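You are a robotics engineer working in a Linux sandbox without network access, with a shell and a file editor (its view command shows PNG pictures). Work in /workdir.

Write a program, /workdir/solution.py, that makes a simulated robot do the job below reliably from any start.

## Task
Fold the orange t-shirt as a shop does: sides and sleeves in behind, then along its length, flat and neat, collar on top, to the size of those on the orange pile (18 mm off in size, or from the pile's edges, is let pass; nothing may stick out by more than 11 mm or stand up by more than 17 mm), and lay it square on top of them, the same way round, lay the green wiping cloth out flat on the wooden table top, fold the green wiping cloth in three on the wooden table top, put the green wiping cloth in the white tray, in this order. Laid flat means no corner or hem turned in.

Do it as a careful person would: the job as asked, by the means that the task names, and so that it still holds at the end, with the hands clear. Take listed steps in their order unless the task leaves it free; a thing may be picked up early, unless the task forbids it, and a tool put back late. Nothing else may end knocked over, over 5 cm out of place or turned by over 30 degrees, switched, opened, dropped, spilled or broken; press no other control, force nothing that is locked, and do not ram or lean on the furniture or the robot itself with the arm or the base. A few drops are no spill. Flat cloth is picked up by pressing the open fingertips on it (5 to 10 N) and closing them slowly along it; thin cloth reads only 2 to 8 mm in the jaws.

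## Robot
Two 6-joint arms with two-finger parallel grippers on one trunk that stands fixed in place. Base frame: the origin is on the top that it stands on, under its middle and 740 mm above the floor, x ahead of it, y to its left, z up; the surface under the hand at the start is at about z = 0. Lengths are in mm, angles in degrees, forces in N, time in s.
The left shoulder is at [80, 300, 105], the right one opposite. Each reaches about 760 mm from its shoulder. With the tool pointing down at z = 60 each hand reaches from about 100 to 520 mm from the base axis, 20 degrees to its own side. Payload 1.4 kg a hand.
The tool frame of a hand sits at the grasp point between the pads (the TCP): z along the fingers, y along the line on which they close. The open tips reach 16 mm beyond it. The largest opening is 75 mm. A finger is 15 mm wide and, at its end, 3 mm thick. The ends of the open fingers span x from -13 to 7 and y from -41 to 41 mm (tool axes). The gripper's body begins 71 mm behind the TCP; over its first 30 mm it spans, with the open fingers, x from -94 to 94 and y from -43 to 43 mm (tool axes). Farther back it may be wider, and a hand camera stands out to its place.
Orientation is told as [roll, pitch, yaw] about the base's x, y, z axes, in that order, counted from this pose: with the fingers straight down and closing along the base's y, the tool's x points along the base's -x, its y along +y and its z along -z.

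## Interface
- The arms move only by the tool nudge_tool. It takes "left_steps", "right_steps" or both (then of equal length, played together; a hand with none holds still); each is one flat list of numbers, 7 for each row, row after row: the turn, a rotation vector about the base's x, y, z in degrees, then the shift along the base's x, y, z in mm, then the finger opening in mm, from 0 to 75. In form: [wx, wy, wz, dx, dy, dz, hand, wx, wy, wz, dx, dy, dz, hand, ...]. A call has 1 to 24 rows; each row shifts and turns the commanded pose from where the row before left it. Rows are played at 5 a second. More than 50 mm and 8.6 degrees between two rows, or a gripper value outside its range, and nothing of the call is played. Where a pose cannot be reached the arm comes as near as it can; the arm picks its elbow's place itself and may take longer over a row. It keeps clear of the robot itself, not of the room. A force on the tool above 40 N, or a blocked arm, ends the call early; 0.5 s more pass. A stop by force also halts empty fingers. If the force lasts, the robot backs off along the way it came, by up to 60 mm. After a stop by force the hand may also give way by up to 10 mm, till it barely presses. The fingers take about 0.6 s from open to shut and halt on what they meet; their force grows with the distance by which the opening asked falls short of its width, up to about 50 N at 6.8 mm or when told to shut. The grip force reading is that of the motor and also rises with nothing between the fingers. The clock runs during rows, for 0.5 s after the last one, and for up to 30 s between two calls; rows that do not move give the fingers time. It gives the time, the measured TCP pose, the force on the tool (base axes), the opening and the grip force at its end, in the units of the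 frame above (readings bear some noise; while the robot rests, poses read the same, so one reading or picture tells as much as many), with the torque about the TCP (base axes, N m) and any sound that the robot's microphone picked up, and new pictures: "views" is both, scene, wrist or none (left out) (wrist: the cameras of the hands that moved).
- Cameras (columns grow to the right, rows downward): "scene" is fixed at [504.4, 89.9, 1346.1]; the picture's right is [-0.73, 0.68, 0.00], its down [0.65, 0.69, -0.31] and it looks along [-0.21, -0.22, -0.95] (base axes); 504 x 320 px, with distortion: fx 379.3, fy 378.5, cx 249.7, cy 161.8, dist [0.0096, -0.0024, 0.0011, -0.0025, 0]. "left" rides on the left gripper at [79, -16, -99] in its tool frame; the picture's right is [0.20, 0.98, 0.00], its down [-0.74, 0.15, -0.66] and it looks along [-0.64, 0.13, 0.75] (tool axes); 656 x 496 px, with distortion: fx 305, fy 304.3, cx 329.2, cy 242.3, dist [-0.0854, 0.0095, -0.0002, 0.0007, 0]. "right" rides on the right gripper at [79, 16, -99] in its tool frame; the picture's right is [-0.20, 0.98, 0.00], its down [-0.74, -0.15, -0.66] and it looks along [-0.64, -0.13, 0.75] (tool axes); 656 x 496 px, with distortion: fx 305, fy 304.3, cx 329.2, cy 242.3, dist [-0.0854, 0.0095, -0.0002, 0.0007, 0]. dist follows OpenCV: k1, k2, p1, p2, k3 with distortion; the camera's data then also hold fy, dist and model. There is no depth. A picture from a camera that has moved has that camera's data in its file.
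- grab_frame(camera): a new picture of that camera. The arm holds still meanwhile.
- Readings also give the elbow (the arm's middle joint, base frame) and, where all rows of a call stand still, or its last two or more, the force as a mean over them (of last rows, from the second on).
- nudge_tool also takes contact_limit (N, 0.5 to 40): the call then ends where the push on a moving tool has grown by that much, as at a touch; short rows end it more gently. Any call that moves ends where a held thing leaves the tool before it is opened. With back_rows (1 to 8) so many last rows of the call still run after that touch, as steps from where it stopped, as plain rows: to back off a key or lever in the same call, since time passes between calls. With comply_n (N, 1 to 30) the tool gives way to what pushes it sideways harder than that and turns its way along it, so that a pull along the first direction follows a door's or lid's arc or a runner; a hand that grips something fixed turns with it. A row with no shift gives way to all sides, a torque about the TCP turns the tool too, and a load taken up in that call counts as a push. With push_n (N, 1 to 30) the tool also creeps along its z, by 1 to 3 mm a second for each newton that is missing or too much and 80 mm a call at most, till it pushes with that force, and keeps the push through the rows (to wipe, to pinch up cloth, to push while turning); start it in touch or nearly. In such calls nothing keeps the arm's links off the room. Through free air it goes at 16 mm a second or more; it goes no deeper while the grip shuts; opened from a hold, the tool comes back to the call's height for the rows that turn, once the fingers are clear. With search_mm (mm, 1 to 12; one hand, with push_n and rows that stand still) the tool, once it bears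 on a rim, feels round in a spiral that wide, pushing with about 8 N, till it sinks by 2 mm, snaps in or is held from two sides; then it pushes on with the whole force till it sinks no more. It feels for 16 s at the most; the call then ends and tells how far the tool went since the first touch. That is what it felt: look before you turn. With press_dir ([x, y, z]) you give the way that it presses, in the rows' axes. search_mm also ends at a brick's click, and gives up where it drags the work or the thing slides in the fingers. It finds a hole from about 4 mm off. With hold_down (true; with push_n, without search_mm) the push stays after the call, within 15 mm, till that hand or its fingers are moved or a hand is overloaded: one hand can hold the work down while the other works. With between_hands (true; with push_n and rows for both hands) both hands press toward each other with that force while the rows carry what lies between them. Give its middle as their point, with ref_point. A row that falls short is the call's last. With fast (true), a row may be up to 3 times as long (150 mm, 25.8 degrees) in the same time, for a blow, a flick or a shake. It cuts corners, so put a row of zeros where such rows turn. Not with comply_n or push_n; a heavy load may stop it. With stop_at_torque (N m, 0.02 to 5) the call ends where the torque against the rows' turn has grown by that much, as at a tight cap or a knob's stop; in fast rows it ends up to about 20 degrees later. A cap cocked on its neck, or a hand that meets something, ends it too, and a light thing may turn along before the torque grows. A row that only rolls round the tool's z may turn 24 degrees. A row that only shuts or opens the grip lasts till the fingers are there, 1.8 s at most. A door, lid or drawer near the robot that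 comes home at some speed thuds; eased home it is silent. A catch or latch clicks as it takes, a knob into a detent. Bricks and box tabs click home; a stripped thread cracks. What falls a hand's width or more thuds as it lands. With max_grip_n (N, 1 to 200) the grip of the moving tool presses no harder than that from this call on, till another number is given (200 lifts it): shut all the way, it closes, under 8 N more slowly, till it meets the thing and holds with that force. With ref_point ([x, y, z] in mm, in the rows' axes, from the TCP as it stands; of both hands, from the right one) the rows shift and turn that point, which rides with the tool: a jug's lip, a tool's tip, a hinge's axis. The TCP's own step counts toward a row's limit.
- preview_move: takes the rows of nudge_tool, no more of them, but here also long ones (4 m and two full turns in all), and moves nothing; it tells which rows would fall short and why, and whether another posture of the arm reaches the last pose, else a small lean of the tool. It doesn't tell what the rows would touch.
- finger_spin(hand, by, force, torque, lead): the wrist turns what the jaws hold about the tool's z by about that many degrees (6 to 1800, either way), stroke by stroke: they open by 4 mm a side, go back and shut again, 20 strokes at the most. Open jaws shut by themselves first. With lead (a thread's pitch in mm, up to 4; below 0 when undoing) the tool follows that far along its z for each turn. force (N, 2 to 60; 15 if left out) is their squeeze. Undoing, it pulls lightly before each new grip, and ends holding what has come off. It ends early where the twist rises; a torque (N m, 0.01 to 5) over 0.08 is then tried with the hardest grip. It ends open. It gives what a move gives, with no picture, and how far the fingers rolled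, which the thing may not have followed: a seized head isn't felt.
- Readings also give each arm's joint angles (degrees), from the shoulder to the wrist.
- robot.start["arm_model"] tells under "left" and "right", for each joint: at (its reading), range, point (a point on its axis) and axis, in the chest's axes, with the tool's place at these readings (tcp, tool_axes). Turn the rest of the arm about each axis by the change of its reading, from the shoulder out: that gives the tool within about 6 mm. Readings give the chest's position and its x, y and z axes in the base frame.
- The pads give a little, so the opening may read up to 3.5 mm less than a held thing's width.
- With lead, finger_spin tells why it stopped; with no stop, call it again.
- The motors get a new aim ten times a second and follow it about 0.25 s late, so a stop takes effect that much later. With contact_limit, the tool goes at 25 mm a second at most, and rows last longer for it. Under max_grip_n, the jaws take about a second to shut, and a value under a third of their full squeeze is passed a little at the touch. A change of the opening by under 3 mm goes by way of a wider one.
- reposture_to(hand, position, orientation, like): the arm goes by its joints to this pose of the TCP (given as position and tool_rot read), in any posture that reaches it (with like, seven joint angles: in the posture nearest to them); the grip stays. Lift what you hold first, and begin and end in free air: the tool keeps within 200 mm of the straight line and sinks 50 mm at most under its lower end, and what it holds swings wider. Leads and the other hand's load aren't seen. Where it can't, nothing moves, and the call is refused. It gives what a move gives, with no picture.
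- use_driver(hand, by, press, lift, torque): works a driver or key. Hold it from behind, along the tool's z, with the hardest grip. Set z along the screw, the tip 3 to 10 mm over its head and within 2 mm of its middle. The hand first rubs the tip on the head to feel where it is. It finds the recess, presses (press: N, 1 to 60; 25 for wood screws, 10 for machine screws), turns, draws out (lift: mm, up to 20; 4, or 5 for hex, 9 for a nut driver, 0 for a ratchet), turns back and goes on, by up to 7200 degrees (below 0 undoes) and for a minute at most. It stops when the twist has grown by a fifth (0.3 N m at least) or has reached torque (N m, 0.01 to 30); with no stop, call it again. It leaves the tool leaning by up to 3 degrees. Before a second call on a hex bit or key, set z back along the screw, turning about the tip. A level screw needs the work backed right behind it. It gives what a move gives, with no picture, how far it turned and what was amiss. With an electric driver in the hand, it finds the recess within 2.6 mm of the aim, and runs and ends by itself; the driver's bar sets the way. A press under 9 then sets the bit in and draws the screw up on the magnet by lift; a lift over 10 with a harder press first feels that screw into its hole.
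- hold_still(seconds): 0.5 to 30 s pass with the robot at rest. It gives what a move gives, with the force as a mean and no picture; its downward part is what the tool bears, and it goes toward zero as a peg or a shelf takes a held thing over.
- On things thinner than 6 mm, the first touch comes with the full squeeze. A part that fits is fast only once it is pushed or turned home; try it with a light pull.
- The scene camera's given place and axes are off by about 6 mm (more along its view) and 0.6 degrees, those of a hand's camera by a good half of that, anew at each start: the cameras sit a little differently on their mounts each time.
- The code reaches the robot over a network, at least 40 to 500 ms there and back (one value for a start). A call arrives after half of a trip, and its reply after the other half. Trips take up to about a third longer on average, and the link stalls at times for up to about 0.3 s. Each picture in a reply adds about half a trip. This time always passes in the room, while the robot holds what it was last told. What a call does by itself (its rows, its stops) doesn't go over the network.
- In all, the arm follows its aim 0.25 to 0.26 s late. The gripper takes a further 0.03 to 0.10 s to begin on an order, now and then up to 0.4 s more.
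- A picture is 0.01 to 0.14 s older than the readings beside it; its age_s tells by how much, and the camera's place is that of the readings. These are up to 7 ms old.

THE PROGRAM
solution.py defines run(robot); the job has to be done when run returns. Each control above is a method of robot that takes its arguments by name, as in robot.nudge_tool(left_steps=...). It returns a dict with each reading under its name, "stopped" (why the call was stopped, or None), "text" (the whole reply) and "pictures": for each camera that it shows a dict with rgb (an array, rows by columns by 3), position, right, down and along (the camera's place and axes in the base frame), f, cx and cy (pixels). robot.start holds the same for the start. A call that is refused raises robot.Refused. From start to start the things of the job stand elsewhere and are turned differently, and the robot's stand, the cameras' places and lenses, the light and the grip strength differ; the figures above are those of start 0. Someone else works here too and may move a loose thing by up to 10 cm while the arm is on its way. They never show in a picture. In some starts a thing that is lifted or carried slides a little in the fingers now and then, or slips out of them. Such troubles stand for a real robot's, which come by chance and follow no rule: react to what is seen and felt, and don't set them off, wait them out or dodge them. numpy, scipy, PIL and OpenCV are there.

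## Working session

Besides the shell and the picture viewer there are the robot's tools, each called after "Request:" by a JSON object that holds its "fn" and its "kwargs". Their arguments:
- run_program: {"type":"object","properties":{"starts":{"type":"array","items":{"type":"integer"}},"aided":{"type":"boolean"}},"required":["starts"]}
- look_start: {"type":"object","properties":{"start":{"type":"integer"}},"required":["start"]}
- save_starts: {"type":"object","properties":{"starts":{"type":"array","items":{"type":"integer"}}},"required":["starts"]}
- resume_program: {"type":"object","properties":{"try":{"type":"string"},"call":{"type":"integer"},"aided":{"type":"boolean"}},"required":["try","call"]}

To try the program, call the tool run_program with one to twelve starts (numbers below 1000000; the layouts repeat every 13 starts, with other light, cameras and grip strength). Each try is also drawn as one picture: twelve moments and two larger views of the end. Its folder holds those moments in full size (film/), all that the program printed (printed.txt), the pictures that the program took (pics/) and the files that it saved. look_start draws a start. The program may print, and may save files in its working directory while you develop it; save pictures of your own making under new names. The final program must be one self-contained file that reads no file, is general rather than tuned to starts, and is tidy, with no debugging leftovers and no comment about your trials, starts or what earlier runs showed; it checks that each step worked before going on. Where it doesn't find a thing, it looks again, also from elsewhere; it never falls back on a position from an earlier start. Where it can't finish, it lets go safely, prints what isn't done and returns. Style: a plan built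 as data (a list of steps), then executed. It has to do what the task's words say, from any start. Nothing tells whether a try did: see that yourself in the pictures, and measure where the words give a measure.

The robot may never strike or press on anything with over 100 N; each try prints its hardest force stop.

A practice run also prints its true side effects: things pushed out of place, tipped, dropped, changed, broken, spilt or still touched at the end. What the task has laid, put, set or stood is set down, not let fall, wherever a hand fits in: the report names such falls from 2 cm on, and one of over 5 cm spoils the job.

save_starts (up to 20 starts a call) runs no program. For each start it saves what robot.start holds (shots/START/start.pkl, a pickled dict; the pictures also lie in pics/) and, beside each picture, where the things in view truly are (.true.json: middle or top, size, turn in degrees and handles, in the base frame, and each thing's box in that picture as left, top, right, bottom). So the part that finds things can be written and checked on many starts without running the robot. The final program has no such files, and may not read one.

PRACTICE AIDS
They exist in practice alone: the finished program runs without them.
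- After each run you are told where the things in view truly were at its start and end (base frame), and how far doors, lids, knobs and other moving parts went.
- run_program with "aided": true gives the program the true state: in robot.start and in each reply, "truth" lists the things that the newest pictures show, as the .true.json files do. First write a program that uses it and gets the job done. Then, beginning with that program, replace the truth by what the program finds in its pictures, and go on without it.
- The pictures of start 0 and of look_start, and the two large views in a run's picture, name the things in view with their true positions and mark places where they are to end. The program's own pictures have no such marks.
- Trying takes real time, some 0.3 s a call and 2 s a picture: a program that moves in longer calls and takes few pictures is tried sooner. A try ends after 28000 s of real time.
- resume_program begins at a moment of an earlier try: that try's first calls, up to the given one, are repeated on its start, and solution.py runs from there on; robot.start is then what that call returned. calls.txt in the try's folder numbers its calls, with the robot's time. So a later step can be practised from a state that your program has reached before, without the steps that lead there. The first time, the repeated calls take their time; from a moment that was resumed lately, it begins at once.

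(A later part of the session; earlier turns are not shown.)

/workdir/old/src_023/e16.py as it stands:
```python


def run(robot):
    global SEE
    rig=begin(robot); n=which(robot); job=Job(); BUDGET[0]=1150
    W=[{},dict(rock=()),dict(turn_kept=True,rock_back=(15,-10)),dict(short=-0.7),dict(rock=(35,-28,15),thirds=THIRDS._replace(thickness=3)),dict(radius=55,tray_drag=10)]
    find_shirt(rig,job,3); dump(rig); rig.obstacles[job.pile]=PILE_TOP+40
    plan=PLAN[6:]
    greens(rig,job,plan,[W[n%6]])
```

```bash
cd /workdir && cat src/e_hand.py src/h_plan.py src/e16.py
```

```text
# ---------------------------------------------------------------- handling

HOVER = 42.0
HELD = 0.6
HANDED = {"left": 1, "right": -1}
FREE_TABLE = np.array([380.0, -230.0])
G = {}  #dev


class Setback(Exception):
    """A step did not work out; it may be tried again."""


def check(condition, otherwise):
    if not condition:
        raise Setback(otherwise)


def ease(t):
    return (1 - math.cos(math.pi * t)) / 2


def seek(rig, finder, what, parking=PARKED):
    """What `finder` makes of the first view in which it finds the thing."""
    for picture in rig.views(parking):
        found = finder(picture)
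        if found is not None:
            return found
        log("not found", what)  #dev
    raise Setback(what + " is not in sight")


def edge_near(points, xy, normal):
    """The point next to xy on the edge that faces `normal`; None if the points show no edge there."""
    frame = Frame(xy, normal)
    local = frame.local(points)
    near = local[(np.abs(local[:, 1]) < 14) & (np.abs(local[:, 0]) < 30), 0]
    return frame.place(np.median(near), 0) if len(near) >= 5 else None


class Touch(NamedTuple):
    """How to pinch a kind of cloth.

    The outer finger starts `outside` the edge. The hand rolls, by up to `scoop` degrees, so that the inner finger is `thickness`
    above the outer one. It presses down with `force`, and inward with `lead` against the outer finger's friction. A good hold
    reads `least` or more.
    """

    outside: float
    thickness: float
    scoop: float
    force: float = 6.0
    lead: float = 0.0
    least: float = HELD


class Grip:
    """A pinch: the inner finger rests `bite` inside an edge point, and the outer one comes to it against `normal`."""

    def __init__(self, edge, normal, bite, heading, touch):
        self.edge, self.normal, self.bite, self.heading, self.touch = np.array(edge), normal, bite, heading, touch
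        self.planned, self.view, self.within = self.edge, np.zeros(2), 260.0
        self.pose = self.shift = None

    @property
    def span(self):
        return min(self.bite + self.touch.outside, 74)

    @property
    def jaws(self):
        """Where the jaws meet, on the map."""
        return self.edge - self.bite * along(self.normal)

    def deepen(self):
        self.bite += 4

    def locate(self, sighting, patch):
        """The edge point as a close look shows it, if it does."""
        return edge_near(sighting.cast(patch.level)[0], self.edge, self.normal)


class SideGrip(Grip):
    """A grip on the edge of an oblong that lies on that hand's side; the hand is turned by `skew` from the oblong's heading."""

    def __init__(self, patch, frame, u, side, bite, touch, skew=0.0):
        sign = HANDED[side]
        self.outward = frame.heading + 90 * sign
        super().__init__(frame.place(u, sign * side_of(patch, frame, u, sign)), self.outward + skew, bite, frame.heading + skew, touch)

    def locate(self, sighting, patch):
        return edge_near(sighting.cast(patch.level)[0], self.edge, self.outward)


class CornerGrip(SideGrip):
    """A side grip that lies `back` from the oblong's near end, which is at u; the hand looks at it from nearer that end."""

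    def __init__(self, patch, frame, u, side, back, bite, touch, skew=0.0):
        super().__init__(patch, frame, u + max(back, 45), side, bite, touch, skew)
        self.ahead, self.back = frame.axes[0], back
        self.planned = self.edge = self.edge - max(45 - back, 0) * self.ahead
        self.view, self.within = -max(back - 25, 0) * self.ahead, 160.0

    def locate(self, sighting, patch):
        points = sighting.cast(patch.level)[0]
        edge = edge_near(points, self.edge + 12 * self.ahead, self.outward)
        if edge is None:
            return None
        end = edge_near(points, edge - 24 * along(self.outward) - (self.back + 12) * self.ahead, heading_of(-self.ahead))
        return edge + (-12 if end is None else (end - edge) @ self.ahead + self.back) * self.ahead


class MiddleGrip(Grip):
    """A grip with both fingers on the cloth."""

    def locate(self, sighting, patch):
        return self.edge


class TipGrip(Grip):
    """A grip on a tip that points toward `pointing`: the inner finger rests as near it as leaves `margin` of cloth all round."""

    def __init__(self, patch, xy, pointing, normal, heading, touch, margin):
        super().__init__(xy, normal, 0.0, heading, touch)
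        self.tip, self.pointing, self.margin = xy, pointing, margin
        self.edge = self.place_on(patch)

    def deepen(self):
        self.margin += 3

    def place_on(self, patch):
        near = patch.points[np.linalg.norm(patch.points - self.tip + 20 * along(self.pointing), axis=1) < G["radius"]]
        if len(near) < 30:
            return None
        depth = -patch.distance(near)
        if G["side"]:
            depth = np.minimum(depth + G["side"], self.margin - patch.distance(near + self.margin * along(self.normal)))
        near = near[depth >= min(self.margin, depth.max() - 1)]
        reach = near @ along(self.pointing) - 0.3 * np.abs((near - self.tip) @ along(self.pointing + 90))
        spot, steps = near[reach > reach.max() - 1.5].mean(axis=0), np.arange(12.0, 61)
        self.bite = steps[np.argmax((patch.distance(spot + np.outer(steps, along(self.normal))) > 0) | (steps == 60))]
        return spot + self.bite * along(self.normal)

    def locate(self, sighting, patch):
        seen = sighting.close_up(patch, self.tip)
        return seen and self.place_on(seen)


def sight(rig, side, colour):
    hand = rig.read(side)
    return Sighting(rig.look(side), colour, hand, *rig.offsets.at(side, hand.tip), 0.6 * rig.contact(side, hand.tip), rig.droop(hand))


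def learn(rig, side, sighting):
    """Keeps what a sighting tells of the map, unless it fits badly or is so far off that the thing must have moved."""
    expected, doubt = rig.offsets.at(side, sighting.pivot)
    log("reg", side, sighting.pivot, "pred", expected, round(doubt), sighting.error, round(sighting.fit, 2))  #dev
    if sighting.fit > 0.6 and np.linalg.norm(sighting.shift - expected) < 3 * doubt:
        rig.offsets.add(side, sighting.pivot[:2] + sighting.shift, sighting.shift)


def carry(rig, paths, **options):
    """Moves hands that hold cloth, and makes sure that they still do."""
    stop = rig.move(paths, **options)
    show(rig, "carry", paths)  #dev
    check(stop is None, stop)
    check(all(rig.read(side).opening > HELD for side in paths), "the cloth slipped from the fingers")


def settle(rig, goals, ahead):
    """Corrects the hands for what their readings lag behind the goals, along the direction `ahead`."""
    way = at_height(along(ahead), 0)
    for _ in range(2):
        lag = {side: np.clip((rig.read(side).tip - goal.tip) @ way, -15, 15) for side, goal in goals.items()}
        if max(map(abs, lag.values())) > 2.5:
            rig.move({side: [rig.aim[side].shifted(-lag[side] * way)] for side in goals}, speed=80)
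            show(rig, "settled", goals)  #dev


def pinching_tilt(rig, side, grip):
    """The least lean and roll with which a hand reaches a grip, and their margin. For thin cloth it does not roll."""
    arm, xy = rig.arms[side], rig.offsets.to_arm(side, grip.jaws)
    rolls = range(0, 46, 5) if grip.touch.scoop >= 10 else [0]
    best, most = None, -math.inf
    for lean, roll in sorted(((lean, roll) for lean in range(0, 52, 3) for roll in rolls), key=lambda tilt: math.hypot(*tilt)):
        tool, shut = (rolled(grip, lean, angle) for angle in (roll, max(roll, grip.touch.scoop)))
        room = min(min(margin, 119 - abs(q[5])) for q, margin in (arm.solve(at_height(xy, HOVER + 8), tool), arm.solve(at_height(xy, 5), shut)))
        if room > most:
            room = min(room, rig.headroom(side, Pose(at_height(xy, 0), shut)) - 3)
        if room > most:
            best, most = (lean, roll), room
        if most > 5:
            break
    return best, most


def rolled(grip, lean, roll):
    """The hand's axes for a grip, rolled so that the inner finger rises."""
    return tool_axes(grip.heading, lean, -np.sign(along(grip.heading + 90) @ along(grip.normal)) * roll)


def pinch(rig, patch, grips, sure=True):
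    """Takes hold of a cloth with one hand or both; a hand that catches too little tries again, deeper and rolled otherwise."""
    for thicker in (-1.5, 3, -1.5, None):
        close_on(rig, patch, grips, sure)
        grips = {side: grip for side, grip in grips.items() if rig.read(side).opening < (grip.touch.least if thicker else HELD)}
        if not grips:
            return
        log("MISS", list(grips))  #dev
        let_go(rig, {side: grip.normal for side, grip in grips.items()}, 22, 8)
        for grip in grips.values():
            grip.deepen()
            grip.touch = grip.touch._replace(thickness=grip.touch.thickness + (thicker or 0))
    raise Setback("the fingers shut on nothing")


def close_on(rig, patch, grips, sure):
    """Looks at each grip's place from close by, presses and shuts the fingers there, and leaves that pose in the grip."""
    for side, grip in grips.items():
        grip.shift = rig.offsets.at(side, grip.jaws)[0]
    tilts = {side: pinching_tilt(rig, side, grip)[0] for side, grip in grips.items()}

    def pose(side, share=0.0, height=0.0):
        grip, (lean, least) = grips[side], tilts[side]
        opening = grip.span * (1 - share)
        roll = min(math.degrees(math.asin(np.clip(grip.touch.thickness / max(opening, 1), 0, 1))), grip.touch.scoop)
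        tool = rolled(grip, lean, max(roll, least))
        xy = grip.jaws - grip.shift + opening / 2 * np.linalg.norm(tool[:2, 1]) * along(grip.normal)
        return Pose(at_height(xy, rig.contact(side, xy) + height + abs(tool[2, 1]) * opening / 2), tool, opening)

    def pressed(side, share, effort=1.0):
        grip = grips[side]
        lead = -grip.touch.lead * min(4 * share, 1) * along(grip.normal)
        return rig.pressing(side, pose(side, share).shifted(-lag[side]), effort * grip.touch.force, lead)

    stop = rig.travel({side: pose(side, 0, HOVER).shifted(at_height(grip.view, 0)) for side, grip in grips.items()})
    show(rig, "above", grips)  #dev
    check(stop is None, stop)
    for side, grip in grips.items():
        sighting = sight(rig, side, patch.colour)
        align(patch, [sighting], grip.within)
        if sure:
            learn(rig, side, sighting)
        edge = grip.locate(sighting, patch)
        log("edge", side, type(grip).__name__, grip.edge, edge, "bite", grip.bite, "head", round(grip.heading), "tilt", tilts[side], "normal", round(grip.normal), "fit", round(sighting.fit, 2), sighting.error)  #dev
        check(edge is not None or sighting.fit > 0.6, "the cloth is not where it was seen")
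        grip.edge, grip.shift = grip.edge if edge is None else edge, sighting.shift
    rig.move({side: [pose(side, 0, 28), pose(side, 0, 14)] for side in grips})
    lag = {side: np.clip(rig.read(side).tip - rig.aim[side].tip, -12, 12) * [1, 1, 0] for side in grips}
    shares = {side: np.linspace(0, 1, math.ceil(grip.span / 5) + 1)[1:] for side, grip in grips.items()}
    for _ in range(2):
        stop = rig.move({side: [pressed(side, 0, effort) for effort in (0, 0.15, 0.45, 0.8)] for side in grips})
        show(rig, "press", grips); [wrist(rig, s, "press") for s in grips if SEE]  #dev
        stop = stop or rig.move({side: [pressed(side, share) for share in shares[side]] for side in grips}, speed=400)
        show(rig, "shut", grips); [wrist(rig, s, "shut") for s in grips if SEE]  #dev
        if stop is None:
            break
        rig.move({side: [pose(side, 0, 14).shifted(-lag[side])] for side in grips})
    for side, grip in grips.items():
        grip.pose = pose(side, 1)
    rig.move({side: [grip.pose.shifted(8 * UP)] for side, grip in grips.items()})
    show(rig, "held", grips)  #dev


def let_go(rig, ways, opening=22.0, slide=30.0):
    """Opens each hand, its lower finger staying put, and draws it away: first level toward the heading given, then up."""
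    def path(side):
        start, way = rig.aim[side], at_height(along(ways[side]), 0)
        rise = abs(start.tool[2, 1]) * opening / 2
        return [start.shifted(way + rise * UP, opening), start.shifted(slide * way + (rise + 2) * UP, opening),
                start.shifted((slide + 6) * way + 55 * UP, opening)]

    if rig.move({side: path(side) for side in ways}, grip_speed=60, speed=120):
        rig.move({side: path(side) for side in ways}, grip_speed=60, speed=120)
    show(rig, "free", ways)  #dev


def put_down(rig):
    """Lowers whatever the hands hold to the free part of the table, lets go, and raises the hands."""
    shut = [side for side in SIDES if rig.aim[side].opening < 5]
    holding = [side for side in shut if rig.read(side).opening > HELD]
    if holding:
        middle = np.mean([rig.aim[side].tip for side in shut], axis=0)
        way = FREE_TABLE - middle[:2] if middle[1] > -60 else np.zeros(2)
        if way.any():
            for shift in (0 * way, way):
                rig.move({side: [rig.tilted(side, rig.aim[side].tip[:2] + shift, 340, rig.aim[side].tool)] for side in shut})
        rig.move({side: [rig.tilted(side, rig.aim[side].tip[:2], 20, rig.aim[side].tool)] for side in holding})
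        let_go(rig, {side: 90 * HANDED[side] for side in holding})
    low = [side for side in SIDES if rig.aim[side].tip[2] < 120]
    if low:
        rig.move({side: [rig.tilted(side, rig.aim[side].tip[:2], 125, rig.aim[side].tool, 22)] for side in low})


def slide(rig, side, stations, speed):
    """Presses shut fingertips on a cloth and draws it over the table, through stations of a map point and a heading."""
    spots = [(rig.offsets.to_arm(side, xy), heading) for xy, heading in stations]
    poses = [rig.tilted(side, xy, rig.contact(side, xy), tool_axes(heading), 0) for xy, heading in spots]
    stop = rig.travel({side: poses[0].shifted(55 * UP)})
    stop = stop or rig.move({side: [poses[0]] + [rig.pressing(side, pose, 5.0) for pose in poses] + [poses[-1].shifted(55 * UP)]}, speed=speed)
    show(rig, "slid", [side])  #dev
    check(stop is None, stop)


def held_tool(side, heading, spin=0.0, tilt=0.0):
    """A hand on a side edge, turned about the upright by `spin` and leaning outward by `tilt`."""
    return turn(at_height(along(heading), 0), -HANDED[side] * tilt) @ tool_axes(heading + spin)


def pitched(tool, heading, degrees):
    """The axes with the fingertips swung toward a heading."""
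    return turn(at_height(along(heading + 90), 0), -degrees) @ tool


class Berth:
    """Where a folded cloth is to lie: on a block at the height `top`, `aside` from its middle. The grippers keep above `rim`."""

    def __init__(self, block, top, rim, aside):
        self.block, self.top, self.rim, self.aside, self.shifts = block, top, rim, aside, {}

    def pose(self, rig, side, u, v, z, tool):
        """A pose whose place and axes are given in the block's frame."""
        xy, tool = self.block.frame.place(u + self.aside[0], v + self.aside[1]), turn(UP, self.block.frame.heading) @ tool
        shift = rig.offsets.at(side, xy)[0] + self.shifts.get(side, 0)
        return rig.tilted(side, xy - shift, self.top + z + rig.contact(side, xy), tool, 0)

    def survey(self, rig, u, vs):
        """Each of the hands in `vs` looks at a corner of the block from just above it."""
        high, low = ({side: self.pose(rig, side, u, v, z, tool_axes(0)).shifted(0, 60) for side, v in vs.items()}
                     for z in (90, self.rim - self.top + 18))
        stop = rig.travel(high) or rig.move({side: [pose] for side, pose in low.items()})
        show(rig, "survey")  #dev
        check(stop is None, stop)
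        sightings = {side: sight(rig, side, self.block.colour) for side in vs}
        rig.move({side: [pose] for side, pose in high.items()}, speed=400)
        shifts = {}
        for side, sighting in sightings.items():
            align(self.block, [sighting], 160, np.full(3, 1e-3))
            if sighting.fit > 0.5:
                shifts[side] = sighting.shift - rig.offsets.at(side, sighting.pivot)[0]
            log("block", side, self.block.pose, "gp", rig.offsets.at(side, sighting.pivot)[0], sighting.error, round(sighting.fit, 2), [(t["centre"], t["yaw"]) for t in rig.reply.get("truth", []) if t["name"].startswith(("folded", "white"))])  #dev
        check(shifts, "the place for the cloth is not where it was seen")
        mean = np.mean(list(shifts.values()), axis=0)
        self.shifts = {side: (shifts.get(side, mean) + mean) / 2 for side in SIDES}


def hand_over(rig, grips, frame, length, berth, drag, drop, tools, tension=6.0):
    """Lifts a folded cloth by its near end till it hangs, sets its far end on the berth and draws it out from there.

    `tools` are the axes that the hands take on the way, in the cloth's frame.
    """
    local = {side: frame.local(grip.jaws + grip.planned - grip.edge) + [0, tension * HANDED[side]] for side, grip in grips.items()}
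    hang = length / 2 - np.mean([at[0] for at in local.values()])
    log("jaws", local, "hang", round(hang))  #dev

    def lifted(side, share, z):
        start = grips[side].pose
        xy = start.tip[:2] + [0.6 * hang * share ** 2, tension * HANDED[side]] @ frame.axes
        return rig.tilted(side, xy, z, start.toward(Pose(start.tip, turn(UP, frame.heading) @ tools[side], 0), share).tool, 0)

    def laid(side, ahead, z):
        return berth.pose(rig, side, local[side][0] + ahead, local[side][1], z, tools[side])

    def reached(pose):
        return rig.arms["right"].solve(pose.tip, pose.tool)[1] > 4

    carry(rig, {side: [lifted(side, share, 15 + share * hang) for share in (0.12, 0.3, 0.5, 0.75, 1)]
                + [lifted(side, 1, berth.rim + hang + 25)] for side in grips}, speed=170)
    snap(rig, "hang"); [wrist(rig, s, "hang") for s in grips if SEE]  #dev
    rig.obstacles[berth.block] = berth.rim
    while drag > -20 and not reached(laid("right", hang + drag, hang + 10)):
        drag -= 4
    log("drag", drag)  #dev
    carry(rig, {side: [laid(side, hang + drag - 8, hang + berth.rim - berth.top + 20), laid(side, hang + drag, hang + 10)]
                for side in grips}, speed=170)
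    snap(rig, "over", z=berth.top) if SEE else None  #dev
    path = [*np.linspace((hang + min(drag - 18, -4), hang - 14), (40, drop + 20), 7), (14, drop + 5), (0, drop)]
    carry(rig, {side: [laid(side, ahead, z) for ahead, z in path] for side in grips}, speed=130)
    settle(rig, {side: laid(side, 0, drop) for side in grips}, berth.block.frame.heading)
    snap(rig, "laid", z=berth.top); [wrist(rig, s, "laid") for s in grips if SEE]  #dev


def pat(rig, side, poses, force):
    """Presses the fingertips down at each of the poses in turn."""
    stop = rig.travel({side: poses[0].shifted(50 * UP)})
    path = []
    for pose in poses:
        path += [pose.shifted(36 * UP), pose.shifted(10 * UP)] + [rig.pressing(side, pose, force * share) for share in (0.2, 0.6, 1, 1)]
        path += [pose, pose.shifted(36 * UP)]
    stop = stop or rig.move({side: path + [poses[-1].shifted(60 * UP)]}, speed=300)
    show(rig, "patted", [side])  #dev
    check(stop is None, stop)


# ---------------------------------------------------------------- the plan

class Step(NamedTuple):
    """What is to be reached, how, how to see that it is, and, if the next step can undo it, how to see that it still is."""

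    aim: str
    act: Callable
    done: Callable
    tries: int = 3
    kept: Callable = None


PLAN = [
    Step("fold the shirt's left side in", partial(fold_side, sign=1, drop=15), partial(side_is_in, sign=1)),
    Step("fold the shirt's right side in", partial(fold_side, sign=-1, drop=22), partial(side_is_in, sign=-1)),
    Step("bring the shirt within reach of both hands", swing_strip, strip_in_reach, 4, strip_in_reach),
    Step("fold the shirt along its length", fold_length, is_halved),
    Step("turn the shirt the same way round as the pile", turn_round, is_turned),
    Step("lay the shirt on the pile", stack, is_stacked),
    Step("lay the green cloth out flat", lay_flat, lies_flat, 20, lies_spread),
    Step("fold the green cloth in three", fold_in_three, lies_folded, 5, lies_folded),
    Step("bring the green cloth within reach of both hands", draw_near, folded_in_reach, 6, folded_in_reach),
    Step("put the green cloth in the tray", into_tray, is_in_tray, 5),
]


def holds(test, rig, job):
    try:
        return test(rig, job)
    except Setback as trouble:
        log("not done:", trouble)  #dev
        return False


def execute(plan, rig, job):
    """Works through the steps, going back to one that has come undone. Gives those that are not done."""
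    index, tries = 0, [0] * len(plan)
    while index < len(plan):
        step = plan[index]
        if holds(step.done, rig, job):
            index += 1
        elif index and plan[index - 1].kept and not holds(plan[index - 1].kept, rig, job):
            index -= 1
        elif tries[index] == step.tries:
            break
        else:
            tries[index] += 1
            log("STEP", step.aim, "call", rig.robot.n, "t", rig.reply["clock"])  #dev
            try:
                step.act(rig, job)
            except (Setback, rig.robot.Refused) as trouble:
                print(f"Setback in the step '{step.aim}': {trouble}")
                log("SETBACK", trouble)  #dev
                put_down(rig)
    return plan[index:]


def run(robot):
    rig = Rig(robot)
    left_over = execute(PLAN, rig, Job())
    put_down(rig)
    rig.park()
    print("Not done: " + "; ".join(step.aim for step in left_over) if left_over else "All steps are done.")


def run(robot):
    global SEE
    rig=begin(robot); n=which(robot); job=Job(); BUDGET[0]=1150
    W=[{},dict(side=10),dict(turn_kept=True),dict(rock=(25,-18,8)),dict(side=10,turn_kept=True),dict(side=6,crest=20)]
    find_shirt(rig,job,3); dump(rig); rig.obstacles[job.pile]=PILE_TOP+40
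    plan=PLAN[6:]
    greens(rig,job,plan,[W[n%6]])
```

```bash
cd /workdir && cat src/c_rig.py src/dev.py
```

```text
# ------------------------------------------------------------------ motion

HULL = np.array([(x, y, z) for x in (-94, -44, 6) for y in (-48, 0, 48) for z in (-71, -101)]
                + [(x, y, z) for x in (60, 96) for y in (-36, 0, 36) for z in (-82, -120)], float)
WALL_Y = 425.0


class Pose:
    def __init__(self, tip, tool, opening=None):
        self.tip, self.tool, self.opening = np.array(tip, float), np.array(tool, float), opening

    @property
    def tcp(self):
        return self.tip - self.tool @ TIP

    @property
    def hull(self):
        """Points on the gripper's body and camera."""
        return self.tcp + HULL @ self.tool.T

    def shifted(self, by, opening=None):
        return Pose(self.tip + by, self.tool, self.opening if opening is None else opening)

    def toward(self, other, share):
        spin = Rotation.from_rotvec(turn_between(self.tool, other.tool) * share, degrees=True).as_matrix()
        return Pose(self.tip + (other.tip - self.tip) * share, spin @ self.tool,
                    self.opening + (other.opening - self.opening) * share)


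class Offsets:
    """How far the scene camera's map lies from each hand's readings, learnt from the hand cameras.

    A Gaussian process: both hands share the scene camera's error, and each adds its own.
    """

    MIDDLE = np.array([400.0, -200.0])

    def __init__(self):
        self.samples = []

    def add(self, side, xy, shift):
        self.samples.append((side, np.array(xy), np.array(shift)))

    def covariance(self, side_a, a, side_b, b):
        linear = 0.018 ** 2 * ((a - self.MIDDLE) @ (b - self.MIDDLE))
        own = 5 ** 2 + linear + 3 ** 2 * math.exp(-np.sum((a - b) ** 2) / (2 * 150 ** 2))
        return 12 ** 2 + linear + (side_a == side_b) * own

    def at(self, side, xy):
        """The shift from reading to map there, and how unsure it is."""
        if not self.samples:
            return np.zeros(2), 18.0
        xy = np.array(xy[:2], float)
        known = np.array([[self.covariance(*a[:2], *b[:2]) for b in self.samples] for a in self.samples])
        link = np.array([self.covariance(side, xy, *a[:2]) for a in self.samples])
        weights = np.linalg.solve(known + 9 * np.eye(len(link)), link)
        doubt = max(self.covariance(side, xy, side, xy) - weights @ link, 0)
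        return weights @ np.array([a[2] for a in self.samples]), math.sqrt(doubt + 25)

    def to_arm(self, side, xy):
        return np.array(xy[:2]) - self.at(side, xy)[0]


PARKED = {"left": 0.0, "right": -85.0}
PARKED_AHEAD = {"left": 0.0, "right": 35.0}
PARKED_RIGHT = {"left": -70.0, "right": -85.0}
LOOKOUTS = (("left", (400, 200)), ("right", (420, -230)), ("right", (230, -540)))


class Rig:
    """Both arms: keeps the commanded poses and turns paths into rows."""

    def __init__(self, robot):
        self.robot, self.reply = robot, dict(robot.start)
        self.arms = {side: Arm(side, robot.start) for side in SIDES}
        self.aim = {side: self.read(side) for side in SIDES}
        self.adrift = set()
        self.offsets = Offsets()
        self.obstacles = {}
        self.scene = None
        self.mounts = {side: [] for side in SIDES}
        for side in SIDES:
            self.calibrate(side, Picture(robot.start["pictures"][side]))

    def read(self, side):
        tool = Rotation.from_euler("xyz", self.reply[side + "_tool_rot"], degrees=True).as_matrix() @ FINGERS_DOWN
        tip = np.array(self.reply[side + "_position"]) + tool @ TIP
        return Pose(tip, tool, float(np.clip(self.reply[side + "_grip_width"], 0, 75)))

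    def feasible(self, side, pose):
        """The nearest pose that the arm reaches; by the wall, the wrist leans away from it."""
        for lean in range(0, 41, 4):
            near = Pose(*self.arms[side].nearest(pose.tip, turn([1, 0, 0], lean) @ pose.tool), pose.opening)
            if near.tip[1] < 250 or max(self.skeleton(side, near)[:, 1].max() + 30, near.hull[:, 1].max()) < WALL_Y:
                break
        return near

    def rows_along(self, paths, speed, grip_speed):
        """One pose a row for each hand; the hands pass their waypoints together."""
        def between(starts, goals, shift, spin, opening):
            count = max(max(np.linalg.norm(goal.tcp - starts[side].tcp) / shift, abs(goal.opening - starts[side].opening) / opening,
                            np.linalg.norm(turn_between(starts[side].tool, goal.tool)) / spin, 1) for side, goal in goals.items())
            count = math.ceil(count - 1e-6)
            return [{side: starts[side].toward(goal, (n + 1) / count) for side, goal in goals.items()} for n in range(count)]

        last = {side: self.aim[side] for side in paths}
        rows = [last]
        for k in range(max(map(len, paths.values()))):
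            goals = {side: path[min(k, len(path) - 1)] for side, path in paths.items()}
            goals = {side: Pose(goal.tip, goal.tool, last[side].opening if goal.opening is None else goal.opening)
                     for side, goal in goals.items()}
            for row in between(last, goals, min(speed / 5, 120), np.clip(speed / 25, 8, 20), grip_speed / 5):
                reached = {side: self.feasible(side, pose) for side, pose in row.items()}
                rows += between(rows[-1], reached, 145, 25, 80)
            last = goals
        return {side: [row[side] for row in rows[1:]] for side in paths}

    def move(self, paths, speed=200.0, grip_speed=150.0, **options):
        """Plays the waypoints of one hand or both. Tells why it stopped early, else None."""
        rows, self.scene = self.rows_along(paths, speed, grip_speed), None
        count = len(next(iter(rows.values())))
        for first in range(0, count, 24):
            steps = {}
            for side in rows:
                poses = [self.aim[side]] + rows[side][first:first + 24]
                steps[side + "_steps"] = [[*turn_between(a.tool, b.tool), *(b.tcp - a.tcp), min(max(b.opening, 0), 75)]
                                          for a, b in zip(poses, poses[1:])]
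                self.aim[side] = poses[-1]
            table = np.vstack(list(steps.values()))
            extra = dict(options)
            if np.linalg.norm(table[:, :3], axis=1).max() > 8.5 or np.linalg.norm(table[:, 3:6], axis=1).max() > 49.5:
                extra["fast"] = True
            self.reply = self.robot.nudge_tool(**{k: [float(v) for row in t for v in row] for k, t in steps.items()}, **extra)
            short = [line for line in self.reply["text"].splitlines() if "out of reach" in line]
            if self.reply["stopped"] or short:
                for side in rows:
                    here = self.read(side)
                    self.aim[side] = Pose(here.tip, here.tool, self.aim[side].opening)
                self.adrift |= set(rows)
                return self.reply["stopped"] or short[0]
        return None

    def pose(self, side, xy, z, heading=None, opening=None, lean=0.0, roll=0.0):
        """A pose with the fingers as steep as the arm allows, but leaning by at least `lean`."""
        arm, tip = self.arms[side], at_height(xy, z)
        heading = arm.outward(tip) if heading is None else heading
        return Pose(tip, tool_axes(heading, arm.easy_lean(tip, heading, roll, lean), roll), opening)

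    def headroom(self, side, pose):
        """How far the gripper's body and camera are above the table and the obstacles, which are blocks with their heights."""
        hull = pose.hull
        xy, floor = hull[:, :2] + self.offsets.at(side, pose.tip)[0], np.zeros(len(hull))
        for block, top in self.obstacles.items():
            gap = (np.abs(block.frame.local(xy)) - [block.length / 2, block.width / 2]).max(axis=1)
            floor = np.maximum(floor, top - 2.5 * np.maximum(gap - 6, 0))
        return (hull[:, 2] - floor).min()

    def tilted(self, side, xy, z, tool, opening=None):
        """A pose with the given axes, tilted as far as its reach demands and raised as far as obstacles do."""
        tip = at_height(xy, z)
        for share in (0.7, 1.0):
            pose = Pose(tip, self.arms[side].eased(tip, tool), opening)
            tip = tip + share * max(18 - self.headroom(side, pose), 0) * UP
        return Pose(tip, pose.tool, opening)

    def contact(self, side, xy):
        """What the tip's height reads when it touches the table; the arm sags as it stretches."""
        return 2 + 6 * (np.linalg.norm(np.asarray(xy)[:2] - self.arms[side].base[:2]) / 600) ** 2

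    def droop(self, pose):
        """How a leaning hand hangs in the play of its joints, unseen by the readings: a turn in the tool's axes."""
        pull = np.cross(pose.tool[:, 2], -UP)
        return pose.tool.T @ unit(pull) * 3.5 * math.tanh(np.linalg.norm(pull) / 0.25)

    def pressing(self, side, pose, newtons, sideways=(0, 0)):
        return Pose(*self.arms[side].pushing(pose.tip, pose.tool, at_height(sideways, -newtons)), pose.opening)

    def by_joints(self, side, start, goal, count):
        """Waypoints from one pose to another, straight in the joints, which keeps them within reach."""
        arm = self.arms[side]
        q0, q1 = arm.solve(start.tip, start.tool)[0], arm.solve(goal.tip, goal.tool)[0]
        return [Pose(*arm.frames(q0 + (q1 - q0) * (k + 1) / count)[2:], goal.opening) for k in range(count)]

    def travel(self, goals, **options):
        """Free moves from poses above the work to others."""
        count = 1
        for side, goal in goals.items():
            arm, start = self.arms[side], self.aim[side]
            swing = np.abs(arm.solve(goal.tip, goal.tool)[0] - arm.solve(start.tip, start.tool)[0]).max()
            count = max(count, math.ceil(np.linalg.norm(goal.tip - start.tip) / 80), math.ceil(swing / 16))
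        paths = {side: self.by_joints(side, self.aim[side], goal, count) for side, goal in goals.items()}
        return self.move(paths, speed=600, grip_speed=400, **options)

    def park(self, headings=PARKED):
        """Draws the arms back from the table's middle, out of the scene camera's way."""
        goals = {side: self.pose(side, self.arms[side].base[:2] + 200 * along(heading), 200) for side, heading in headings.items()}
        goals = {side: goal for side, goal in goals.items() if np.linalg.norm(goal.tip - self.aim[side].tip) > 1}
        if goals:
            self.travel(goals)
        for side in self.adrift & set(goals):
            goal = goals[side]
            joints = np.insert(self.arms[side].solve(goal.tip, goal.tool)[0], 2, 0.0)
            angles = Rotation.from_matrix(goal.tool @ FINGERS_DOWN).as_euler("xyz", degrees=True)
            self.reply = self.robot.reposture_to(hand=side, position=goal.tcp.tolist(), orientation=angles.tolist(),
                                                 like=joints.tolist())
            self.aim[side] = Pose(goal.tip, goal.tool, self.aim[side].opening)
            self.adrift.discard(side)

    def skeleton(self, side, pose):
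        """Points along an arm's middle line, and across its gripper's body and camera."""
        arm = self.arms[side]
        joints, axes, _, _ = arm.frames(arm.solve(pose.tip, pose.tool)[0])
        motor = joints[4] - 45 * axes[4] * arm.mirror[1, 1]
        chain = [*joints[1:5], motor, joints[4], pose.tip - 70 * pose.tool[:, 2]]
        chain += [pose.tcp + pose.tool @ corner for corner in ((55, 0, -100), (-22, 0, -95))]
        return np.vstack([np.linspace(a, b, 6) for a, b in zip(chain, chain[1:])])

    def calibrate(self, side, picture):
        """Corrects a hand camera's place by what its pictures so far show of the open fingers."""
        hand, errors = self.read(side), self.mounts[side]
        error = picture.mount_error(hand) if hand.opening > 20 and len(errors) < 9 else None
        if error is not None:
            errors.append(error)
        if errors:
            picture.position = picture.position + hand.tool @ np.median(errors, axis=0)

    def look(self, name):
        """A camera's picture; that of the scene is kept till an arm moves."""
        if name == "scene" and self.scene:
            return self.scene
        picture = Picture(self.robot.grab_frame(camera=name)["pictures"][name])
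        if name in SIDES:
            self.calibrate(name, picture)
            picture.hide_gripper(self.read(name))
        else:
            self.scene = picture
            for side in SIDES:
                picture.hide_arm(self.skeleton(side, self.read(side)))
            report(self, picture)  #dev
        return picture

    def views(self, parking):
        """Pictures of the table: from the scene camera with the arms here and there, then from the hands held high."""
        for headings in [parking] + [other for other in (PARKED, PARKED_AHEAD, PARKED_RIGHT) if other is not parking]:
            self.park(headings)
            yield self.look("scene")
        for side, xy in LOOKOUTS:
            self.park()
            self.travel({side: self.pose(side, xy, 300, lean=30)})
            yield self.look(side)


# ---- development helpers
import pickle, time, os
from PIL import Image
class Spy:
    def __init__(self, robot):
        self._r=robot; self.start=robot.start; self.Refused=robot.Refused; self.log=[]; self.rig=None; self.t0=time.time(); self.n=0
    def __getattr__(self,name):
        f=getattr(self._r,name)
        def g(**kw):
            if PHASE[0]=='green' and time.time()-self.t0>BUDGET[0]: raise TimeUp()
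            t=time.time(); r=f(**kw); self.n+=1
            e={k:v for k,v in r.items() if k not in ('pictures',)}
            e['name']=name; e['kw']=kw; e['wall']=time.time()-t; e['n']=self.n
            e['pictures']={c:{k:v for k,v in p.items() if k!='rgb'} for c,p in r.get('pictures',{}).items()}
            if self.rig: e['aim']={s:(p.tip.copy(),p.tool.copy(),p.opening) for s,p in self.rig.aim.items()}
            self.log.append(e); pickle.dump(self.log,open('log.pkl','wb'))
            return r
        return g
LOG=open('log.txt','a')
def log(*a): print(*a,file=LOG,flush=True)
def begin(robot):
    np.set_printoptions(precision=1,suppress=True,linewidth=200)
    spy=Spy(robot); rig=Rig(spy); spy.rig=rig
    if robot.start['clock']>0:
        for s in SIDES:
            if robot.start[s+'_gripper_force']>10: rig.aim[s].opening=0.0
    return rig
def show(rig,tag,sides=SIDES):
    out=f"{rig.robot.n:3d} {tag:8s} t={rig.reply['clock']:.1f}"
    for s in sides:
        m=rig.read(s); a=rig.aim[s]
        out+=f" |{s[0]} {m.tip} err{m.tip-a.tip} rot{turn_between(a.tool,m.tool)} F{np.array(rig.reply[s+'_force'])} w{rig.reply[s+'_grip_width']}"
    log(out,rig.reply['stopped'] or '',*[l for l in rig.reply['text'].splitlines() if 'out of reach' in l])
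def truth(rig,name='orange t-shirt'):
    for t in rig.reply.get('truth',[]):
        if t['name']==name: return t
TOP=Grid((-50,760),(450,-760)[::-1],1.5)
def snap(rig,tag,cam='scene',z=2):
    return rig.look(cam)
def save_top(rig,c,tag,z=2):
    Image.fromarray(TOP.draw(c,c.rgb,z,cv2.INTER_CUBIC)).save(f'top_{rig.robot.n:03d}_{tag}.png')

def which(robot):
    import glob
    p=robot.start['pictures']['scene']['position']
    return int(min(CAMS,key=lambda k:np.linalg.norm(np.array(CAMS[k])-p)))
CAMS={0: [504.4, 89.9, 1346.1], 1: [657.8, 113.0, 1298.2], 2: [538.9, 39.7, 1346.7], 3: [221.1, 33.4, 1367.3], 4: [371.0, 203.2, 1333.9], 5: [231.8, 300.6, 1301.3], 6: [-83.5, 68.6, 1317.0], 7: [182.2, 162.7, 1345.7], 8: [295.8, 113.9, 1351.2], 9: [238.7, -38.4, 1376.9], 10: [242.8, -23.6, 1384.8], 11: [586.4, 89.8, 1326.5], 12: [473.3, -31.8, 1370.1], 13: [461.3, 89.8, 1353.7], 14: [414.0, 115.2, 1352.2], 15: [185.5, 184.8, 1338.6], 16: [258.2, -22.1, 1375.0], 17: [376.7, 205.4, 1329.9], 18: [323.6, 127.8, 1357.2], 19: [261.7, 149.4, 1353.6], 20: [201.1, 102.3, 1362.0], 21: [164.5, 70.5, 1359.2], 22: [216.5, 106.3, 1353.1], 23: [347.6, 185.0, 1341.0], 24: [416.5, 158.6, 1342.9], 25: [482.9, 178.9, 1326.6], 26: [125.7, 239.5, 1317.8], 27: [359.0, 260.8, 1313.8], 28: [257.8, 142.1, 1353.8], 29: [18.8, 227.9, 1297.1], 30: [507.2, 139.2, 1332.9], 31: [293.5, 139.6, 1355.1], 32: [393.2, 206.7, 1331.2], 33: [217.7, 83.1, 1367.0], 34: [246.1, 135.0, 1347.4], 35: [255.8, 132.2, 1347.1], 36: [252.5, 170.5, 1347.2], 37: [257.2, -9.7, 1384.2], 38: [331.2, 185.3, 1342.0], 39: [373.1, 159.1, 1347.9]}

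def wrist(rig,side,tag):
    c=rig.look(side); Image.fromarray(c.rgb).save(f'w_{rig.robot.n:03d}_{tag}.png'); return c
def report(rig,c):
    save_top(rig,c,'s',3)
    for name in (['orange t-shirt'] if PHASE[0]=='shirt' else ['green wiping cloth']):
        T=truth(rig,name)
        if T: log('TRUTH',rig.robot.n,rig.reply['clock'],{k:v for k,v in T.items() if k in('centre','top_z','own_corners','neck','lies_open')})
PHASE=['shirt']; SEE=False; BUDGET=[1e9]
class TimeUp(Exception): pass
def inspect_pile(rig,job):
    F=job.pile.frame; [wrist(rig,s,'freed') for s in SIDES]
    rig.park({'right':-40})
    rig.travel({'left':rig.pose('left',F.place(-60,0),230,None,75,lean=30)}); c=wrist(rig,'left','piletop')
    rig.travel({'left':rig.pose('left',F.place(-170,60),100,None,75,lean=30)})
    rig.travel({'left':Pose(at_height(F.place(-130,30),120),tool_axes(-10,55),75)}); wrist(rig,'left','pilenear')
    rig.travel({'right':rig.pose('right',F.place(-40,-200),120,60,75)})
    rig.travel({'right':rig.tilted('right',F.place(-20,-170),30,tool_axes(70,30),75)}); wrist(rig,'right','pileside')
    rig.travel({'right':rig.pose('right',F.place(-60,-250),120,40,75)})
def inspect_tray(rig,job):
    rig.park({'right':-40}); rig.travel({'left':rig.pose('left',job.tray.frame.place(30,0),170,-10,75,lean=20)}); wrist(rig,'left','tray')
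def profile(P,F,us=(40,100,170,250,330,410,465)):
    return [[int(round(side_of(P,F,u,sg))) for u in us] for sg in (1,-1)]
def clearance(p): return (p.tcp+HULL@p.tool.T)[:,2].min()
def dump(rig):
    s='right'; A=rig.pose(s,(420,-250),3,0,60)
    rig.travel({s:A.shifted(30*UP)}); rig.move({s:[rig.pressing(s,A,6),rig.pressing(s,A.shifted(.1*UP,0),6)]},grip_speed=80)
    rig.travel({s:rig.pose(s,(560,-250),380,None,0)}); rig.travel({s:rig.pose(s,(800,-290),230,None,0)}); rig.move({s:[rig.aim[s].shifted(UP,60)]},grip_speed=200)
    rig.travel({s:rig.pose(s,(500,-300),200,None,60)})
def untray(rig,job):
    s='left'; A=rig.pose(s,rig.offsets.to_arm(s,job.tray.frame.place(20,-40)),8,0,60)
    rig.travel({s:A.shifted(60*UP)}); rig.move({s:[rig.pressing(s,A,6),rig.pressing(s,A.shifted(.1*UP,0),6)]},grip_speed=80)
    rig.travel({s:rig.pose(s,A.tip[:2]+[40,0],330,None,0)}); rig.travel({s:rig.pose(s,(330,-200),300,None,0)}); rig.move({s:[rig.pose(s,(330,-200),40,None,0)]})
    let_go(rig,{s:90}); job.tray=None; job.green_at=job.mat.origin
def vary(plan,name,**kw):
    return [s._replace(act=partial(s.act,**kw)) if getattr(s.act,'func',s.act).__name__==name else s for s in plan]
def seeing(act):
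    def f(*a,**k):
        global SEE
        SEE=True
        try: return act(*a,**k)
        finally: SEE=False
    f.__name__=getattr(act,'func',act).__name__; return f
def greens(rig,job,plan,variants=({},)):
    PHASE[0]='green'; base=dict(G)
    try:
        for k in range(20):
            G.update(base); G.update(variants[k%len(variants)]); log('ROUND',k,variants[k%len(variants)])
            left=execute(plan,rig,job); log('LEFT',[s.aim for s in left],'wall',round(time.time()-rig.robot.t0)); put_down(rig)
            if os.path.exists('/tmp/mock/log.txt') and os.getcwd()=='/tmp/mock': break
            job.lays=[]; job.smoothings=0
            if job.tray is not None: untray(rig,job)
    except TimeUp: log('TIMEUP')
```

```bash
cd /workdir && cat tools/phase.py tools/tops.py tools/keep.py /tmp/gl.py /tmp/land.py; ls runs | tail -13
```

```text
import sys,glob,re,os
from PIL import Image, ImageDraw
# phase.py RUN shirt|green W COLS box starts...
run,ph,w,cols=sys.argv[1],sys.argv[2],int(sys.argv[3]),int(sys.argv[4]); x0,x1,y0,y1=map(float,sys.argv[5].split(','))
box=[int(v/1.5) for v in (450-y1,760-x1,450-y0,760-x0)]; h=int(w*(box[3]-box[1])/(box[2]-box[0])); cells=[]
skip=int(os.environ.get('SKIP',0)); mx=int(os.environ.get('MAX',99))
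for s in sys.argv[6:]:
    d=f'/workdir/runs/{run}_start{s}'; t=open(d+'/log.txt').read()
    m=re.search(r'STEP lay the green cloth out flat call (\d+)',t); g=int(m.group(1)) if m else 9999
    m=re.search(r'STEP '+os.environ.get('FROM','')+r'.*? call (\d+)',t); f0=int(m.group(1)) if m else 0
    fs=[f for f in sorted(glob.glob(d+'/top_*.png')) if (int(f.split('top_')[1][:3])>=g)==(ph=='green') and int(f.split('top_')[1][:3])>=f0][skip:skip+mx]
    cells+=fs+[None]*(-len(fs)%cols)
W=Image.new('RGB',(w*cols,h*(len(cells)//cols)))
for k,f in enumerate(cells):
    if f:
        im=Image.open(f).crop(box).resize((w,h),Image.LANCZOS)
        ImageDraw.Draw(im).text((3,3),f.split('/')[-2][9:]+' '+f.split('/')[-1][4:-4],fill=(0,0,255)); W.paste(im,(w*(k%cols),h*(k//cols)))
W.save('/workdir/v/a.png'); print(W.size)
import sys,glob,re,os,ast
from PIL import Image, ImageDraw
# tops.py RUN W COLS x0,x1,y0,y1 s:n,n,n ...
run,w,cols=sys.argv[1],int(sys.argv[2]),int(sys.argv[3]); x0,x1,y0,y1=map(float,sys.argv[4].split(','))
box=[int(v/1.5) for v in (450-y1,760-x1,450-y0,760-x0)]; h=int(w*(box[3]-box[1])/(box[2]-box[0])); cells=[]
for a in sys.argv[5:]:
    s,ns=a.split(':'); d=f'/workdir/runs/{run}_start{s}'; fs={int(f.split('top_')[1][:3]):f for f in glob.glob(d+'/top_*.png')}
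    T={int(l.split()[1]):ast.literal_eval(l[l.index('{'):]) for l in open(d+'/log.txt') if l.startswith('TRUTH')}
    for n in ns.split(','):
        for k in ([k for k in sorted(fs) if int(n.split('-')[0])<=k<=int(n.split('-')[1])] if '-' in n else [max(k for k in fs if k<=int(n))]):
            im=Image.open(fs[k]).crop(box).resize((w,h),Image.LANCZOS); D=ImageDraw.Draw(im); t=T.get(k,{})
            D.text((3,3),f'{s} {k} {t.get("lies_open")} z{t.get("top_z")} '+' '.join(str(int(c[2])) for c in t.get('own_corners',[])),fill=(0,0,255))
            if os.environ.get('DOTS'):
                for c in t.get('own_corners',[]): x,y=(y1-c[1])/(y1-y0)*w,(x1-c[0])/(x1-x0)*h; D.ellipse([x-1.5,y-1.5,x+1.5,y+1.5],fill=(255,0,0))
            cells.append(im)
W=Image.new('RGB',(w*cols,h*(-(-len(cells)//cols))))
for k,im in enumerate(cells): W.paste(im,(w*(k%cols),h*(k//cols)))
W.save('/workdir/v/a.png'); print(W.size)
import sys,glob,re,os,ast
import numpy as np
from PIL import Image, ImageDraw
# keep.py RUN W starts... : for each chain of keep-holds show the pictures with true corners
run,w=sys.argv[1],int(sys.argv[2]); x0,x1,y0,y1=200,760,-620,0
box=[int(v/1.5) for v in (450-y1,760-x1,450-y0,760-x0)]; h=int(w*(box[3]-box[1])/(box[2]-box[0])); rows=[]
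for s in sys.argv[3:]:
    d=f'/workdir/runs/{run}_start{s}'; L=open(d+'/log.txt').read().splitlines()
    chain=[];T=None;pend=False;wd=''
    for l in L:
        if l.startswith('taut'): wd=l.split()[2]
        if l.startswith('TRUTH'):
            n=int(l.split()[1]); T=(n,ast.literal_eval(l[l.index('{'):]))
        if l.startswith('next'): chain.append([s,T,wd,None]); pend=True
        if l.startswith('took'): chain[-1][3]=ast.literal_eval(l[5:])
        if l.startswith('STEP') and pend:
            chain.append([s,T,wd,None]); rows.append(chain); chain=[]; pend=False
cols=int(os.environ.get('COLS',3)); per=3
rows=rows[int(os.environ.get('SKIP',0)):][:int(os.environ.get('MAX',99))]
W=Image.new('RGB',(w*per*cols+10*cols,h*(-(-len(rows)//cols))))
for k,ch in enumerate(rows):
    for j,(s,(n,T),wd,took) in enumerate(ch[:3]):
        f=glob.glob(f'/workdir/runs/{run}_start{s}/top_{n:03d}_*.png')[0]
        im=Image.open(f).crop(box).resize((w,h),Image.LANCZOS); D=ImageDraw.Draw(im)
        D.text((3,3),f'{s} {n} w{wd} {T.get("lies_open")}',fill=(0,0,255))
        P=lambda p:((y1-p[1])/(y1-y0)*w,(x1-p[0])/(x1-x0)*h)
        for i,c in enumerate(T.get('own_corners',[])):
            x,y=P(c); D.ellipse([x-2,y-2,x+2,y+2],fill=(255,0,0)); D.text((x+3,y-5),'ABCD'[i],fill=(255,255,0))
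        if took: x,y=P(took); D.ellipse([x-6,y-6,x+6,y+6],outline=(0,0,255))
        W.paste(im,((w*per+10)*(k%cols)+w*j,h*(k//cols)))
W.save('/workdir/v/a.png'); print(W.size,len(rows))
import sys,re
run=sys.argv[1]
for s in sys.argv[2:]:
    L=open(f'/workdir/runs/{run}_start{s}/log.txt').read().split('ROUND',1)
    if len(L)<2: continue
    out=[];lo='';tr=0
    for l in L[1].splitlines():
        if l.startswith('TRUTH'): m=re.search(r"lies_open': ([\d.]+)",l); lo=m.group(1)[1:] if m and m.group(1)[0]=='0' else '1'
        elif l.startswith('STEP'): out.append(f"[{lo}] "+{'lay':'L','fold':'FOLD','bring':'TOW','put':'TRAY'}[l.split()[1]]+l.split('call ')[1].split()[0])
        elif l.startswith('tail'): out.append('t'+l.split()[-1])
        elif l.startswith('way'): out.append(('+' if l.split()[1]=='1' else '-')+('k' if l.endswith("['right']") else ''))
        elif l.startswith('next'): out.append('<'+lo+'>')
        elif l.startswith('taut'): tr=l.split()[2]
        elif ' free ' in l and tr: out.append('w'+tr); tr=0
        elif l.startswith('MISS'): out.append('m'+''.join(x[0] for x in re.findall('left|right',l)))
        elif l.startswith('SETBACK'): out.append('!'+('arms' if 'other arm' in l else 'reach' if 'corner is out of reach' in l else 'twist' if 'twisted' in l else 'shut' if 'shut on' in l else 'slip' if 'slipped' in l or 'left the tool' in l else 'force' if 'force' in l else l[8:24]))
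        elif l.startswith('LEFT'): out.append('|END'+('ok' if '[]' in l else '')+'|')
    print(s,' '.join(out)); print()
import sys; sys.path.insert(0,'/tmp')
import pickle,numpy as np,cv2,re
from PIL import Image
from pk import pics
for f in 'a_kin b_cam c_rig d_see e_hand'.split(): exec(open(f'/workdir/src/{f}.py').read())
np.set_printoptions(precision=1,suppress=True,linewidth=200)
def load(run,s):
    class R: start=pickle.load(open(f'/workdir/shots/{s}/start.pkl','rb'))
    rig=Rig(R); d,L,P=pics(run,s)
    def get(n):
        e,f=P[n]; cam=e['kw']['camera']; rig.reply=[x for x in L if x['n']<n and 'left_position' in x][-1]
        return Picture(dict(e['pictures'][cam],rgb=np.array(Image.open(f).convert('RGB')))),cam,(rig.read(cam) if cam in SIDES else None)
    return rig,d,L,P,get
if __name__=='__main__':
    ok=0
    for n in range(0):
        class R: start=pickle.load(open(f'/workdir/shots/{n}/start.pkl','rb'))
        rig=Rig(R); r=[Picture(R.start['pictures'][s]).mount_error(rig.read(s)) for s in SIDES]
        print(n,*[None if v is None else v for v in r],end=' | ')
    for s in (3,6,2):
        rig,d,L,P,get=load('020',s); M={'left':[],'right':[]}; N={'left':0,'right':0}
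        for n in P:
            if P[n][0]['kw']['camera'] in SIDES and get(n)[2].opening>20:
                p,cam,h=get(n); m=p.mount_error(h); N[cam]+=1
                if m is not None: M[cam].append(m)
        print(); print(s,{c:(len(M[c]),N[c],np.median(M[c],0),np.std(M[c],0)) for c in SIDES})
023_start9
024_start0
024_start1
024_start10
024_start11
024_start2
024_start3
024_start4
024_start5
024_start6
024_start7
024_start8
024_start9
```

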